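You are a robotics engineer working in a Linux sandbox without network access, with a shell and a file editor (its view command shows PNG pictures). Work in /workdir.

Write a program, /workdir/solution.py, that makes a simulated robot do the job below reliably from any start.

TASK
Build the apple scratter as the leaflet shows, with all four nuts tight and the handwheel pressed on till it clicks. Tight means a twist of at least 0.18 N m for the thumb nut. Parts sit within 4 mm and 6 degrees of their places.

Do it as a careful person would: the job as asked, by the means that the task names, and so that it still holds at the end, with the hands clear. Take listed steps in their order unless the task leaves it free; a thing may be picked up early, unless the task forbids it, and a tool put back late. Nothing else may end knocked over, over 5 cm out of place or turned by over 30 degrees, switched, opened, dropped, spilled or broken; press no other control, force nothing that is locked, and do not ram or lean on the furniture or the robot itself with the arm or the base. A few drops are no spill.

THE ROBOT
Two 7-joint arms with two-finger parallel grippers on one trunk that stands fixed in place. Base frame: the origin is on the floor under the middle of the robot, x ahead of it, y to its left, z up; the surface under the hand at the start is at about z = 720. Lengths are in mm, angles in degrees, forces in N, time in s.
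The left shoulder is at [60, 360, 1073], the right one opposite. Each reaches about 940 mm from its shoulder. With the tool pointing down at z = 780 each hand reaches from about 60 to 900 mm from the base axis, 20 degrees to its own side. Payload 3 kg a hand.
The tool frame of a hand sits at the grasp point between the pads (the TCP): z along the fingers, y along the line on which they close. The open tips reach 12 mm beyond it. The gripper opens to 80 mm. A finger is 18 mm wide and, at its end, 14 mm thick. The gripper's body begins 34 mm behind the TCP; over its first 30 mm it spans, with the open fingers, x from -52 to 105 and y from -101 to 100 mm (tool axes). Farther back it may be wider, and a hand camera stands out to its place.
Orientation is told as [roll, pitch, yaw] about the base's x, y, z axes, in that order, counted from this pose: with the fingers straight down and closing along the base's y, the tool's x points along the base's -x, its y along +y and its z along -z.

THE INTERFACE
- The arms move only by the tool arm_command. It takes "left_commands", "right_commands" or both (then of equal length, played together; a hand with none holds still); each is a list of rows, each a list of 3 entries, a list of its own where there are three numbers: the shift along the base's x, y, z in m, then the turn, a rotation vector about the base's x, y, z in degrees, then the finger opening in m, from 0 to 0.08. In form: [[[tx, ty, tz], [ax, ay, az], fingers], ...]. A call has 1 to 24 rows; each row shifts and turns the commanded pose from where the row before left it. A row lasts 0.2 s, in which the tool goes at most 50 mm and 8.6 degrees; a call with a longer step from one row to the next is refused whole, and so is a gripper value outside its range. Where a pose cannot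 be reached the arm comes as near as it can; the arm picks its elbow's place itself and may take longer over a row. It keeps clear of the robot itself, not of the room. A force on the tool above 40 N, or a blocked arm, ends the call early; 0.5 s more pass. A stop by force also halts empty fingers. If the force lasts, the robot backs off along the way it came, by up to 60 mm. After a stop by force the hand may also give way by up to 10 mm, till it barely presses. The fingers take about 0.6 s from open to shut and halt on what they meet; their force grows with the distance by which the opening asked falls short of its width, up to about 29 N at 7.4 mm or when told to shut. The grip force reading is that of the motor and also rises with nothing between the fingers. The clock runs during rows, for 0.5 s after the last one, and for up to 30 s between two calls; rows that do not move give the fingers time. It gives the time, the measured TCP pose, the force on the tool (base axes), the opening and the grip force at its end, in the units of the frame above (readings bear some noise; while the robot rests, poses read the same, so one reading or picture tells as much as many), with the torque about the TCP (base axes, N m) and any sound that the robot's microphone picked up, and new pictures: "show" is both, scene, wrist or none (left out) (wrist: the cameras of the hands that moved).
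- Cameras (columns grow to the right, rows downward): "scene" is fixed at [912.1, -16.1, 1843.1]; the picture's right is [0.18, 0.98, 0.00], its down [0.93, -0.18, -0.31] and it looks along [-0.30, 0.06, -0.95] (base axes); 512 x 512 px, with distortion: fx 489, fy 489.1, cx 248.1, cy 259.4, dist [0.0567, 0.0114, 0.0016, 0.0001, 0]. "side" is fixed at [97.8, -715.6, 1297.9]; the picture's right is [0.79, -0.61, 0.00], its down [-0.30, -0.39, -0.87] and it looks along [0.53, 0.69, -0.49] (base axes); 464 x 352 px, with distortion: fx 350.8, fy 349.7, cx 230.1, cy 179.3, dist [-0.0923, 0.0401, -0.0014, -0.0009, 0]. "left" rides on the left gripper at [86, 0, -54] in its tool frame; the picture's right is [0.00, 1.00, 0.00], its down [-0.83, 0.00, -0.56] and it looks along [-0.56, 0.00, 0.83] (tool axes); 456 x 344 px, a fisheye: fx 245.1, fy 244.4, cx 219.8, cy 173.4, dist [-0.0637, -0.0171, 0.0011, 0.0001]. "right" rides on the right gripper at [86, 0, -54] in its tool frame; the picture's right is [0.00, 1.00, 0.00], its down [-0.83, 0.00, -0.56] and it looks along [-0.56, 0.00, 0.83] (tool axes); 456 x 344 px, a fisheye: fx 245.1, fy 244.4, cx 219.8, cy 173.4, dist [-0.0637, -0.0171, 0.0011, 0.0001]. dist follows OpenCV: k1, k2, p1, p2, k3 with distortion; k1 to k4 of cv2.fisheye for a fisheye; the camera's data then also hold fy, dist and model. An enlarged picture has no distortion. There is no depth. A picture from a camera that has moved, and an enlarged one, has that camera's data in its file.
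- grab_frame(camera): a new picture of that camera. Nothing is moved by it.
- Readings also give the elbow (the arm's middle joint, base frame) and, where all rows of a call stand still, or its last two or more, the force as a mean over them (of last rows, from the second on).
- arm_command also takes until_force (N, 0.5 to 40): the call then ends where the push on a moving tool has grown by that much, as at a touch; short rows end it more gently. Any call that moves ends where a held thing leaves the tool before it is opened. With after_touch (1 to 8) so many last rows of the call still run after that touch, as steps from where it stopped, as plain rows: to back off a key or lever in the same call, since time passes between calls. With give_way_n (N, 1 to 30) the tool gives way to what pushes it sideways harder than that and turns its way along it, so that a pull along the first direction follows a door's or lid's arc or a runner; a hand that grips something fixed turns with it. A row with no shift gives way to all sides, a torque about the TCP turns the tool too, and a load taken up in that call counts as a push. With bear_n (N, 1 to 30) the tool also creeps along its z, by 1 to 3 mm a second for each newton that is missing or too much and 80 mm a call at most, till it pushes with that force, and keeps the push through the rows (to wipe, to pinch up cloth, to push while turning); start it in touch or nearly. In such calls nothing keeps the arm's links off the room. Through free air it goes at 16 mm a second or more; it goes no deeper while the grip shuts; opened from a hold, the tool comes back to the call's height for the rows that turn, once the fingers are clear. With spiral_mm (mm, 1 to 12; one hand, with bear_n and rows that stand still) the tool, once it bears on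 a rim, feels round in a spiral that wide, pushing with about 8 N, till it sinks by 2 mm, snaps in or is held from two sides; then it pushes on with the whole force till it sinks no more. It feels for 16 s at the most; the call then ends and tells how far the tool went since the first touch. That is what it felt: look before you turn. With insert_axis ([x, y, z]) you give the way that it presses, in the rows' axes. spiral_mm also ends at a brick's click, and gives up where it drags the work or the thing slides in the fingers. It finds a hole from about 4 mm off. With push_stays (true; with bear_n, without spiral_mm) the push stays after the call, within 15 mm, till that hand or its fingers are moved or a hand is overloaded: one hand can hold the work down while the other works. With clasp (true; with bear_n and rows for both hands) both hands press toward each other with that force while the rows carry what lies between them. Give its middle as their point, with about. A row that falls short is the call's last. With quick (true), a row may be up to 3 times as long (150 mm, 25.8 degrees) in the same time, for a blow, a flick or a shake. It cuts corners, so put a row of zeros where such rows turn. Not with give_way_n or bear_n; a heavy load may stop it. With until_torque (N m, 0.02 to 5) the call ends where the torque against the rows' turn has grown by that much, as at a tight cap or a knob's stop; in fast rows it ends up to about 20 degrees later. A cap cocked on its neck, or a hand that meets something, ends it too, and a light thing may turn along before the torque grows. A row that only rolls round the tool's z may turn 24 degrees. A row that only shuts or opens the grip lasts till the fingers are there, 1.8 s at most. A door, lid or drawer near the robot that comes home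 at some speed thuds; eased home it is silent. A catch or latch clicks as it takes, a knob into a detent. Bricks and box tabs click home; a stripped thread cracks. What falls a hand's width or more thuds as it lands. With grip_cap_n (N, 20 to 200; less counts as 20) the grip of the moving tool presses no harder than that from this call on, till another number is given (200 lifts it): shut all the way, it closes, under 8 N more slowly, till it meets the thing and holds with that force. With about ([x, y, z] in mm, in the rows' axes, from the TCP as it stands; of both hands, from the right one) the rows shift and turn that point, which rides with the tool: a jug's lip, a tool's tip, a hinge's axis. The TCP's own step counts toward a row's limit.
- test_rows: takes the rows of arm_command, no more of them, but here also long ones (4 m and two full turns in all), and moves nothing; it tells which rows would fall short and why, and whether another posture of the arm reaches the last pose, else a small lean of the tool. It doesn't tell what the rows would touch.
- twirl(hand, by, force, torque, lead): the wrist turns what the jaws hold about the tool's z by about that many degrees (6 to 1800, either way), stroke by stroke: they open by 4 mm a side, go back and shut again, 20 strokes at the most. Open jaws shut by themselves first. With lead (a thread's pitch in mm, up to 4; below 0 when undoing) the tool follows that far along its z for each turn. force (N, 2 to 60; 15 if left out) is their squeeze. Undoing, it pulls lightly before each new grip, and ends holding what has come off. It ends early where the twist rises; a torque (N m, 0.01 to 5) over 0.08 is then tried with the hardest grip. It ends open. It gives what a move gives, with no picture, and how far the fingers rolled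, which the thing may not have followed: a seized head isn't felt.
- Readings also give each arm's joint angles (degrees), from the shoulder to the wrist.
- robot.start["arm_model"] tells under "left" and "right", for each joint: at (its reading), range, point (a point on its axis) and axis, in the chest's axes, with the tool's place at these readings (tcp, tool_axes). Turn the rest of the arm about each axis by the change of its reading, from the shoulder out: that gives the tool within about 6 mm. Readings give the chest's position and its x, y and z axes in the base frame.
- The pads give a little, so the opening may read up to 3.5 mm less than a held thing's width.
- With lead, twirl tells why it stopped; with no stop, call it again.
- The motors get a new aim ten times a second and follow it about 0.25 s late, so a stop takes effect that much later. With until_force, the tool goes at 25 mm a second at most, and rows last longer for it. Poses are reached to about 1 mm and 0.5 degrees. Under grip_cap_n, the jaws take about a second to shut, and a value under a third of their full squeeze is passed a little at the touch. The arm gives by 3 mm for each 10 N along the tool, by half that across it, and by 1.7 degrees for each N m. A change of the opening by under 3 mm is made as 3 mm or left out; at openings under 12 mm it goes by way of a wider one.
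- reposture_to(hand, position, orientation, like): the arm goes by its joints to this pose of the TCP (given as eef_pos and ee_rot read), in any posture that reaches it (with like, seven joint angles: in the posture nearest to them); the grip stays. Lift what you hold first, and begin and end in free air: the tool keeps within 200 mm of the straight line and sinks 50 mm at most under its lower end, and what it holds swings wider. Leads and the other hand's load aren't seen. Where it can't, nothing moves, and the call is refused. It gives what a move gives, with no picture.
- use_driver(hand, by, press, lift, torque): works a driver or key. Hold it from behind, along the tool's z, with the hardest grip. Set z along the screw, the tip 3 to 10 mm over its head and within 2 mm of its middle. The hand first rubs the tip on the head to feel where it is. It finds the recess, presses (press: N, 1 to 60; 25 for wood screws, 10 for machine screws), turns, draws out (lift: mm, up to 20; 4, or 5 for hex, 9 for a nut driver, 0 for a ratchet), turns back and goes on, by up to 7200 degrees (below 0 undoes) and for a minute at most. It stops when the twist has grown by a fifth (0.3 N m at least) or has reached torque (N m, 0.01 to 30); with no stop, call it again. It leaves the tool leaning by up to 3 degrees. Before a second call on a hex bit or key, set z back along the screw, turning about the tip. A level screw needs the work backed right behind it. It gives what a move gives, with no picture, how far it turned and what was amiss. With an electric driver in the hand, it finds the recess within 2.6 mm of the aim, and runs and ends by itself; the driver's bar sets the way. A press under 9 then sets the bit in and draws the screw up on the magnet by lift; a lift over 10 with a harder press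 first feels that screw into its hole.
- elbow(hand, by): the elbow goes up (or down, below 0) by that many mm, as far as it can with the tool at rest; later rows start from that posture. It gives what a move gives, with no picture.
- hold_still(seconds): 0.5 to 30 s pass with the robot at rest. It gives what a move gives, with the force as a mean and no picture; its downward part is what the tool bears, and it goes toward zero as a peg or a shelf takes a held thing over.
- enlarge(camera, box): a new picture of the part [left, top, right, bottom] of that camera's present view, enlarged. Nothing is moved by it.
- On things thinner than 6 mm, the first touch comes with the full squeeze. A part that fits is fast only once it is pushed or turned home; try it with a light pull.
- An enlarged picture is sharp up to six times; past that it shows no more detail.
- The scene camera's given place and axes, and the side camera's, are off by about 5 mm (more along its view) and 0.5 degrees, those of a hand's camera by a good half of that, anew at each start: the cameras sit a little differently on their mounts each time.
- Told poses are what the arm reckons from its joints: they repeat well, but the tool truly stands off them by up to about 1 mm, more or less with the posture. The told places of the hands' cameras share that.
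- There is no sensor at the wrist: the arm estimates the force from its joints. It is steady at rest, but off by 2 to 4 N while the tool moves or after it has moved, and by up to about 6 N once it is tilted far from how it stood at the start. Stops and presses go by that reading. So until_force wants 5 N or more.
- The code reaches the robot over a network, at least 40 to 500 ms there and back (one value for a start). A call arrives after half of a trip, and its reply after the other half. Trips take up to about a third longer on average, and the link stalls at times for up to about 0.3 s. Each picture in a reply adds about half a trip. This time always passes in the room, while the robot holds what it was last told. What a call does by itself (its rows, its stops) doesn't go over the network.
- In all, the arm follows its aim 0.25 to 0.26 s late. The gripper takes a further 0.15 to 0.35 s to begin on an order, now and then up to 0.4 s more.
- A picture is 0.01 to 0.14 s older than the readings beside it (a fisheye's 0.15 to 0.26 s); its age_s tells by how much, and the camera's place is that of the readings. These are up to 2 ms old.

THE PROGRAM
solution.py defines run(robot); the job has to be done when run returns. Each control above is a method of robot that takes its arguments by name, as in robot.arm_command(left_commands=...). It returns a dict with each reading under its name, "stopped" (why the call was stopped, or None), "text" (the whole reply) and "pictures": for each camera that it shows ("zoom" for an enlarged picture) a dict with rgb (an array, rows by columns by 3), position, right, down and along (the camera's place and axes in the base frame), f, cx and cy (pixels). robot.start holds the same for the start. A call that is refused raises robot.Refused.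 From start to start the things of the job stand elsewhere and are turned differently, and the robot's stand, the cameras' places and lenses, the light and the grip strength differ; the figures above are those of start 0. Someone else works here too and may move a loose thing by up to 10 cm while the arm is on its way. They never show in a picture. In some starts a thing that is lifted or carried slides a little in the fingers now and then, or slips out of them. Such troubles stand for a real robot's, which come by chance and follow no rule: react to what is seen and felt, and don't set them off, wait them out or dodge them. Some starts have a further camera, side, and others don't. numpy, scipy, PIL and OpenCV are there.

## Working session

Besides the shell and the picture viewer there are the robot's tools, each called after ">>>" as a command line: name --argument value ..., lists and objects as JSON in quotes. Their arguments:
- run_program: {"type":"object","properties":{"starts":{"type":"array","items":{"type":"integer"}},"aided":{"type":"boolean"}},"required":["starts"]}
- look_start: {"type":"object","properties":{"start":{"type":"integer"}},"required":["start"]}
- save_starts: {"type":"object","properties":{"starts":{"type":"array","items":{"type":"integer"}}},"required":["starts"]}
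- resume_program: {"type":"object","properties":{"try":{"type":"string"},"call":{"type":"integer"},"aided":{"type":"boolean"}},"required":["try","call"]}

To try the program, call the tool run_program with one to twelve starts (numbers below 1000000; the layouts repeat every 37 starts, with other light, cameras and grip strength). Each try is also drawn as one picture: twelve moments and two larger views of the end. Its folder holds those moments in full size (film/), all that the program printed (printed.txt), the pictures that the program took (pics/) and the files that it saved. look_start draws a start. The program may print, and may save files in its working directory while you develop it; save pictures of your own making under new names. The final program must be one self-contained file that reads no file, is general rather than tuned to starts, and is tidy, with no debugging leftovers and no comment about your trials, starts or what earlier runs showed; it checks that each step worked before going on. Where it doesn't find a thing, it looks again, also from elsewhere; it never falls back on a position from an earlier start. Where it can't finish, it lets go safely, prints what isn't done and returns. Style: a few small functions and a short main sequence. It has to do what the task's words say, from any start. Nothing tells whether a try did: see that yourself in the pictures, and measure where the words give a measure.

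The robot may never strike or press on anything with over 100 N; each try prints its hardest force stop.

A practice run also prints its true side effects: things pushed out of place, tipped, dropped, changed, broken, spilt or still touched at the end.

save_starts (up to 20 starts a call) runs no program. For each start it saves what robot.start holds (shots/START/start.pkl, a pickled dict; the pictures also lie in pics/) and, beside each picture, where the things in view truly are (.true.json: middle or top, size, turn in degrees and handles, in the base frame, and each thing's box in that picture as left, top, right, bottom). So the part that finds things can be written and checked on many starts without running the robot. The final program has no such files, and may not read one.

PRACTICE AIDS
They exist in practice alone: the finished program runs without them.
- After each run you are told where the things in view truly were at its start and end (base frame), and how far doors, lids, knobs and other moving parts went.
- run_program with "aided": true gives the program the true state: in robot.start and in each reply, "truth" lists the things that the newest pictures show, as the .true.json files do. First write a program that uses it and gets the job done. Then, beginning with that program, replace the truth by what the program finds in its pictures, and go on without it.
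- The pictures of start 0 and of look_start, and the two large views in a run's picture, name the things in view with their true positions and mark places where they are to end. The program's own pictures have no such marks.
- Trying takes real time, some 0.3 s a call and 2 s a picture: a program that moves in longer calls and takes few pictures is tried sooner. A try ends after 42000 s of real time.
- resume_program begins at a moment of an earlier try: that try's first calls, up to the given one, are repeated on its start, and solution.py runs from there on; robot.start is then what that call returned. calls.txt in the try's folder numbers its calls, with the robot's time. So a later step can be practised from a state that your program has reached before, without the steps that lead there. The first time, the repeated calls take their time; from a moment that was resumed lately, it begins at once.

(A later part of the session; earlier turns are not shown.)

View /tmp/a.png

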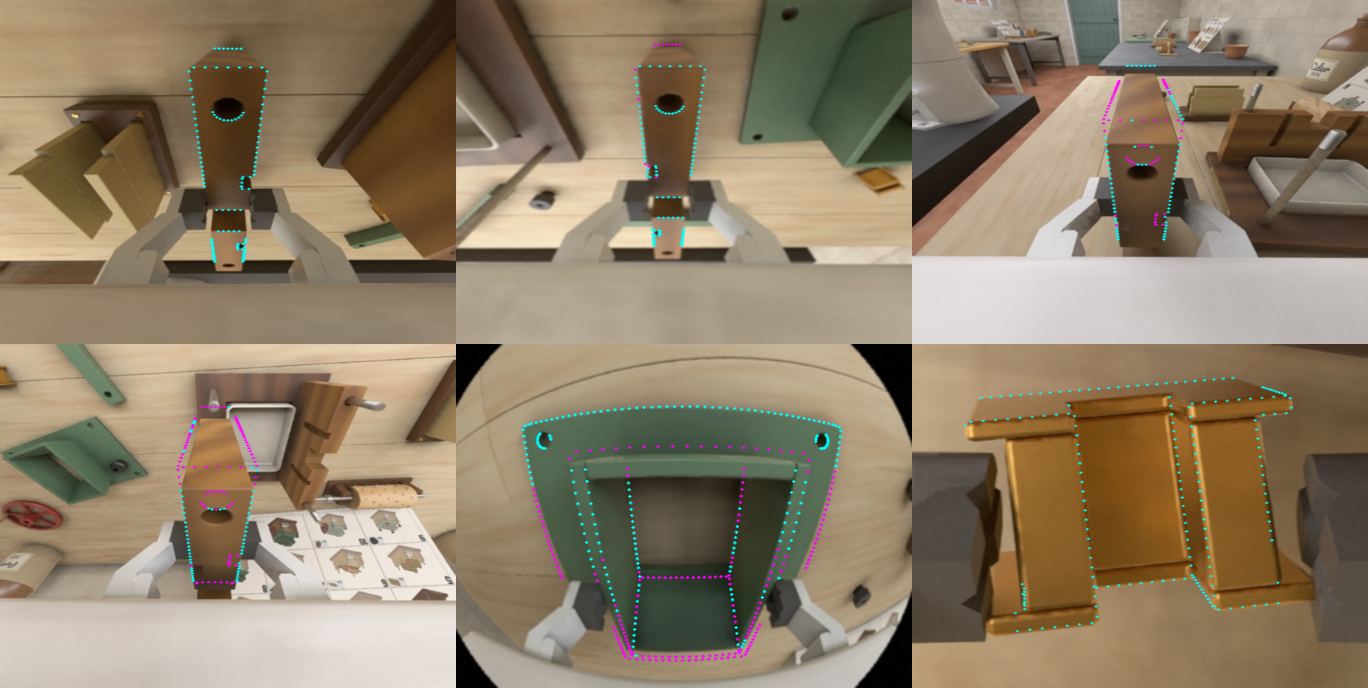

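```bash
cd /workdir && wc -l dev/*.py && cat build.sh && cat dev/a_geo.py dev/b_shape.py dev/c_parts.py
```

```text
    82 dev/a_geo.py
   120 dev/b_shape.py
   135 dev/c_parts.py
   192 dev/d_edge.py
    34 dev/dv.py
    27 dev/e2.py
    35 dev/e3.py
    29 dev/e4.py
   202 dev/e_find.py
   188 dev/f_arm.py
   420 dev/g_plan.py
   193 dev/h_look.py
    70 dev/h_route.py
   330 dev/i_act.py
    76 dev/j_main.py
    28 dev/ortho.py
    73 dev/x1.py
    68 dev/x2.py
    14 dev/x2a.py
    27 dev/x3.py
    22 dev/x4.py
    20 dev/x5.py
    17 dev/x6.py
    29 dev/xdbg.py
    20 dev/xdrop.py
    58 dev/xlib.py
    92 dev/xlog.py
    32 dev/xtruth.py
  2633 total
#!/bin/bash
# build.sh [extra files]: concatenates the modules
cd /workdir; cat dev/[a-w]_*.py "$@" > solution.py; python3 -m py_compile solution.py
"""Builds the apple scratter of the leaflet. Lengths are in mm, angles in degrees, poses are 4 x 4 matrices."""
import collections
import contextlib
import functools
import itertools

import cv2
import numpy as np
from scipy.ndimage import grey_closing, maximum_filter1d
from scipy.spatial import ConvexHull, cKDTree
from scipy.spatial.transform import Rotation

TABLE = 720.0
HANDS = ('left', 'right')
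EX, EY, EZ = np.eye(3)


class Trouble(Exception):
    """A step did not work."""


# ---------------------------------------------------------------- poses

def pose(x=0, y=0, z=0, roll=0, pitch=0, yaw=0):
    m = np.eye(4)
    m[:3, :3] = Rotation.from_euler('xyz', [roll, pitch, yaw], degrees=True).as_matrix()
    m[:3, 3] = x, y, z
    return m


def inv(m):
    return np.linalg.inv(m)


def carry(m, points):
    return np.asarray(points, float) @ m[:3, :3].T + m[:3, 3]


def unit(v):
    return v / np.sqrt((v * v).sum(-1, keepdims=True) + 1e-24)


def cross(a, b):
    return np.array([a[1] * b[2] - a[2] * b[1], a[2] * b[0] - a[0] * b[2], a[0] * b[1] - a[1] * b[0]])


def angle(a, b, axis):
    """The turn about the axis from one direction to the other."""
    return np.degrees(np.arctan2(cross(a, b) @ axis, a @ b))


def nudge(step):
    """The pose that shifts by step[:3] and turns by the rotation vector step[3:]."""
    m = pose(*step[:3])
    m[:3, :3] = Rotation.from_rotvec(step[3:], degrees=True).as_matrix()
    return m


def as_step(m):
    return np.r_[m[:3, 3], Rotation.from_matrix(m[:3, :3]).as_rotvec(degrees=True)]


def heading(m):
    return np.degrees(np.arctan2(m[1, 0], m[0, 0]))


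def tilt(m):
    return np.degrees(np.arccos(np.clip(m[2, 2], -1, 1)))


def raised(m, height):
    return pose(z=height) @ m


def thinned(points, spacing=14):
    return points[np.unique((points / spacing).round(), axis=0, return_index=True)[1]]


DOWN = pose(pitch=180)
HALF_TURNS = [pose(), pose(yaw=180)]
ALL_ROUND = [pose(yaw=yaw) for yaw in range(0, 360, 15)]
MOUNT = pose(86.3, 0, -54.5, pitch=-34.23) @ pose(yaw=90)


# ---------------------------------------------------------------- shapes

class Shape:
    """Convex solids, and rows of edge points: place, direction, the normals of both faces, radius of the rounding."""

    def __init__(self, bevel=0.6, spacing=3.0):
        self.bevel, self.spacing = bevel, spacing
        self.hulls, self.rows, self.marks = [], [], []

    def along(self, a, b):
        n = max(1, round(np.linalg.norm(b - a) / self.spacing))
        return a + np.outer((np.arange(n) + 0.5) / n, b - a)

    @staticmethod
    def edge(points, direction, face_a, face_b, radius):
        columns = [np.broadcast_to(v, points.shape) for v in (points, direction, face_a, face_b)]
        return np.column_stack(columns + [np.full(len(points), radius)])

    def solid(self, corners, edges=True):
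        hull = ConvexHull(corners)
        self.hulls.append(hull)
        for i, j in itertools.combinations(range(len(hull.simplices)), 2) if edges else ():
            ends = np.intersect1d(hull.simplices[i], hull.simplices[j])
            a, b = hull.equations[[i, j], :3]
            if len(ends) == 2 and a @ b < 0.9:
                p, q = hull.points[ends]
                self.rows.append(self.edge(self.along(p, q), unit(q - p), a, b, self.bevel))
        return self

    def box(self, x, y, z, mirror='', edges=True):
        corners = np.array(list(itertools.product(x, y, z)), float)
        for sx, sy in itertools.product((1, -1)[:1 + ('x' in mirror)], (1, -1)[:1 + ('y' in mirror)]):
            self.solid(corners * [sx, sy, 1], edges)
        return self

    def ring(self, centre, axis, radius, side=1):
        """The rim of a round face that looks along axis; with side -1, of a hole in such a face."""
        u = unit(np.cross(axis, EY + 0.3 * EX))
        a = np.linspace(0, 2 * np.pi, max(24, round(2 * np.pi * radius / self.spacing)), endpoint=False)
        out = np.outer(np.cos(a), u) + np.outer(np.sin(a), np.cross(axis, u))
        return self.edge(centre + radius * out, np.cross(axis, out), axis, side * out, self.bevel)

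    def rod(self, a, b, radius):
        a, b = np.array(a, float), np.array(b, float)
        axis = unit(b - a)
        rim = self.ring(a, -axis, radius)
        corners = rim[np.linspace(0, len(rim), 12, endpoint=False).astype(int), :3]
        self.solid(np.vstack([corners, corners + b - a]), edges=False)
        self.rows += [rim, self.ring(b, axis, radius)]
        self.marks += [self.edge(self.along(a, b), side * axis, 0, 0, radius) for side in (1, -1)]
        return self

    def turned(self, profile):
        """The round edges of a (radius, z) profile that runs up the outside and back down the inside."""
        profile = np.array(profile, float)
        normals = unit(np.diff(profile, axis=0)) @ [[0, -1], [1, 0]]
        for (radius, z), a, b in zip(profile[1:], normals, normals[1:]):
            rim = self.ring(z * EZ, EZ, radius)
            out = rim[:, 9:12]
            self.marks.append(self.edge(rim[:, :3], rim[:, 3:6], a[0] * out + a[1] * EZ, b[0] * out + b[1] * EZ, 0))
        return self

    def holes(self, places, z, radius):
        self.marks += [self.ring(np.array([x, y, z]), EZ, radius, -1) for x, y in places]
        return self

    def done(self):
        """Drops the edge points that lie buried or on a seam, and turns those in a nook outward."""
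        planes = [np.unique(h.equations.round(5), axis=0) for h in self.hulls]
        most = max(map(len, planes))
        self.planes = np.array([np.vstack([p] + [p[:1]] * (most - len(p))) for p in planes], np.float32)
        self.corners = np.vstack([h.points for h in self.hulls])
        self.cover = ConvexHull(self.corners).equations
        self.centre = (self.corners.min(0) + self.corners.max(0)) / 2
        self.size = np.linalg.norm(self.corners - self.centre, axis=1).max()
        rows = np.vstack(self.rows + [np.zeros((0, 13))])
        p, a, b = rows[:, :3], rows[:, 6:9], rows[:, 9:12]
        over_a, over_b, over_both = (self.distance(p + 0.4 * d) < 0 for d in (a - b, b - a, a + b))
        nook = over_both & (over_a ^ over_b)
        a[nook & over_a] *= -1
        b[nook & over_b] *= -1
        rows[nook, 12] = 0
        self.rows = np.vstack([rows[nook | ~(over_a | over_b | over_both)]] + self.marks)
        return self

    def skin(self):
        """Points on the outer faces, on a lattice that includes the solids' edges."""
        spacing, found = max(5, self.size / 20), []
        for hull in self.hulls:
            for face in np.unique(hull.equations.round(4), axis=0):
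                corners = hull.points[np.abs(hull.points @ face[:3] + face[3]) < 0.05]
                u = unit(corners[1] - corners[0])
                axes = np.array([u, np.cross(face[:3], u)])
                flat = (corners - corners[0]) @ axes.T
                lines = [np.linspace(a, b, 2 + int((b - a) / spacing)) for a, b in zip(flat.min(0), flat.max(0))]
                points = np.vstack([corners, corners[0] + np.array(list(itertools.product(*lines))) @ axes])
                points = points[(points @ hull.equations[:, :3].T + hull.equations[:, 3]).max(1) < 0.05]
                found.append(points[self.distance(points + 0.3 * face[:3]) > 0.1])
        found = np.vstack(found)
        return found[np.unique((found / 3).round(), axis=0, return_index=True)[1]]

    def levels(self, points):
        return self.planes[..., :3] @ np.float32(points).T + self.planes[..., 3:]

    def distance(self, points):
        """How far the points lie outside the shape, at least; below zero inside it."""
        return self.levels(points).max(1).min(0)

    def blocks(self, points, eye):
        """Which of the lines from the points to the eye pass through the shape."""
        way = eye - points
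        t = np.clip(((self.centre - points) * way).sum(1) / (way * way).sum(1), 0, 1)
        near = np.linalg.norm(points + t[:, None] * way - self.centre, axis=1) < self.size
        rate = self.planes[..., :3] @ np.float32(way[near]).T + 1e-6
        t = -self.levels(points[near]) / rate
        near[near] = (np.where(rate < 0, t, 0).max(1).clip(0) < np.where(rate > 0, t, 1).min(1).clip(None, 1)).any(0)
        return near


# ---------------------------------------------------------------- the parts (origin: middle of the underside)

RODS = [(x, y) for x in (60, -60) for y in (80, -80)]
ROD_TOP = 161.0


def base_shape():
    s = Shape(0.8, 4).box((-82, 82), (-105, 105), (2, 15))
    s.box((44, 82), (-105, 105), (15, 20), 'x').box((-44, 44), (64, 105), (15, 20), 'y')
    s.bevel, s.spacing = 1.0, 2.5
    for x, y in RODS:
        s.rod((x, y, 20), (x, y, ROD_TOP), 3.95)
    return s.done()


def dish_shape():
    s = Shape(1.0).box((-41, 41), (-61, 61), (0, 3), edges=False)
    s.box((40, 42.5), (-56, 56), (3, 30), 'x', edges=False).box((-36, 36), (60, 62.5), (3, 30), 'y', edges=False)
    for sign, (out, along, half, length) in itertools.product((1, -1), ((EX, EY, 42.5, 54), (EY, EX, 62.5, 34))):
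        for inset, z, side, up in ((0, 30, 1, 1), (2.8, 30, -1, 1), (1.2, 0, 1, -1)):
            middle = sign * (half - inset) * out + z * EZ
            line = s.along(middle - length * along, middle + length * along)
            s.marks.append(s.edge(line, along, up * EZ, side * sign * out, 1.0))
    return s.done()


def cheek_shape():
    s = Shape().box((-10, 10), (-95, 95), (0, 41.5)).box((-10, 10), (-33.5, 33.5), (41.5, 78.5))
    s.box((-10, 10), (13, 33.5), (78.5, 100), 'y').box((-5.5, 10), (33.5, 42.5), (41.5, 100), 'y')
    return s.box((-10, 10), (42.5, 95), (41.5, 100), 'y').holes([(0, 80), (0, -80)], 100, 4.5).done()


def bush_shape():
    s = Shape(0.8, 1.2).box((-10.5, 10.5), (-12.2, 12.2), (4.5, 14)).box((-10.5, 10.5), (5.5, 12.2), (14, 26), 'y')
    return s.box((10.5, 13), (-16, 16), (0, 14), 'x').box((10.5, 13), (5.5, 16), (14, 26), 'xy').done()


def board_shape():
    return Shape(0.6, 2.5).box((-53.5, 53.5), (-4, 4), (0, 59)).box((-48.5, 48.5), (-4, 4), (59, 80)).done()


def drum_shape():
    """The origin lies on the axle, in the middle of the barrel."""
    s = Shape(0.6, 2.5)
    for a, b, radius in ((-78, -46, 4.9), (-46, 46, 27), (46, 80.5, 4.9), (80.5, 89.5, 9), (89.5, 110, 4.9)):
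        s.rod((a, 0, 0), (b, 0, 0), radius)
    return s.done()


def rail_shape():
    return Shape(0.7).box((-10, 10), (-95, 95), (0, 22)).holes([(0, 80), (0, -80)], 22, 4.5).done()


def hopper_shape():
    s = Shape(0.6, 4).box((-71, 71), (-95, 95), (0, 8)).holes(RODS, 8, 4.7)
    levels = ((45, 36.5, 8), (63.5, 38.2, 62))
    for side in (1, -1):
        s.solid([(end * x, side * (y - wall), z) for end in (1, -1) for wall in (0, 5.2) for x, y, z in levels])
        s.solid([(side * (x - wall), end * (y - 5.2), z) for end in (1, -1) for wall in (0, 5.2) for x, y, z in levels])
    return s.done()


def nut_shape():
    return Shape(0.3, 1.5).rod((0, 0, 0), (0, 0, 9), 9.4).rod((0, 0, 9), (0, 0, 22), 13.2).holes([(0, 0)], 22, 4.2).done()


def wheel_shape():
    s = Shape(1.5, 2).rod((0, 0, 0), (0, 0, 26.8), 13).rod((49.5, 0, 30), (49.5, 0, 51), 8)
    s.rows.clear()
    s.turned([(13, 0), (13, 26.8), (11.8, 28), (5.4, 28), (5.4, 0)])
    s.turned([(55, 0), (58, 3), (58, 9), (55, 12), (48, 12), (48, 0), (55, 0)])
    for a in range(0, 360, 72):
        s.solid(carry(pose(yaw=a), list(itertools.product((13, 47.5), (-3.7, 3.7), (2, 10)))))
    for a in range(0, 360, 24):
        s.solid([carry(pose(yaw=a + k), (r, 0, z)) for k in (0, 24) for r in (49.3, 55) for z in (0, 12)], edges=False)
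    return s.done()


def leaflet_shape():
    """The leaning sheet and the room under it; the origin lies in the middle of its foot."""
    s = Shape(0.5, 8).box((0, 16), (-211, 211), (0, 4), edges=False)
    s.solid([(x, y, z) for y in (-211, 211) for x, z in ((0, 4), (160, 4), (160, 243))], edges=False)
    slope = unit(np.array([160.0, 0, 240]))
    face, (a, b) = np.cross(slope, EY), np.array([(0, -211, 4.5), (0, 211, 4.5)])
    s.marks.append(s.edge(s.along(a, b), EY, face, -slope, 0.5))
    s.marks += [s.edge(s.along(foot, foot + 270 * slope), slope, face, out, 0.5) for foot, out in ((a, -EY), (b, EY))]
    return s.done()


SHAPES = dict(base=base_shape(), dish=dish_shape(), cheek=cheek_shape(), bush=bush_shape(), board=board_shape(),
              drum=drum_shape(), rail=rail_shape(), hopper=hopper_shape(), nut=nut_shape(), wheel=wheel_shape(),
              leaflet=leaflet_shape(),
              rack=Shape().box((-70, 70), (-15, 15), (-8, 14)).done(),
              cradle=Shape().box((-75, 75), (-31, 31), (-38, -28)).box((49, 69), (-22, 22), (-28, 7), 'x').done())


def lowered(shape, where):
    """The pose shifted so that the shape rests on the level zero, with its middle over the origin."""
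    return pose(*-carry(where, shape.centre)[:2], -carry(where, shape.corners)[:, 2].min()) @ where


def lying(kind, *angles):
    return lowered(SHAPES[kind], pose(0, 0, 0, *angles))


def settled(shape, where):
    """The pose in which the shape comes to rest when it is let go a little tilted."""
    up = max([*where[:3, :3].T, *-where[:3, :3].T], key=lambda axis: axis[2])
    level = nudge(np.r_[0, 0, 0, unit(cross(up, EZ)) * np.degrees(np.arccos(min(1, up[2])))]) @ where
    return pose(*carry(where, shape.centre)[:2], carry(where, shape.corners)[:, 2].min()) @ lowered(shape, level)


def hand_shapes(grow):
    """A finger, from its pad outward, and the gripper's body with the camera; grown by so much all round."""
    finger = Shape().box((-9 - grow, 9 + grow), (-grow, 13.5 + grow), (-10, 12 + grow / 3), edges=False)
    finger.solid([(x, y, z) for x in (-11 - grow, 11 + grow)
                  for z, inner, outer in ((-10, 8, 14), (-26, 9, 25), (-36, 9, 25))
                  for y in (inner - grow, outer + grow)], edges=False)
    body = Shape().solid([(side * (x + grow), y, z) for side in (1, -1) for y in (-101, 101)
                          for x, z in ((18, -34.5 + grow), (24, -60), (31, -135))], edges=False)
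    if not grow:
        body.box((-55, 0), (-16, 16), (-135, -48), edges=False).box((0, 80), (-7, 7), (-135, -75), edges=False)
        body.box((73, 110), (-13, 13), (-135, -50), edges=False)
    return finger.done(), body.done()


HAND, HAND_OUTLINE = hand_shapes(0), hand_shapes(3)


@functools.lru_cache(64)
def gripper(gap, shapes=HAND):
    finger, body = shapes
    return [(finger, pose(y=gap / 2)), (finger, pose(y=-gap / 2, yaw=180)), (body, np.eye(4))]
```

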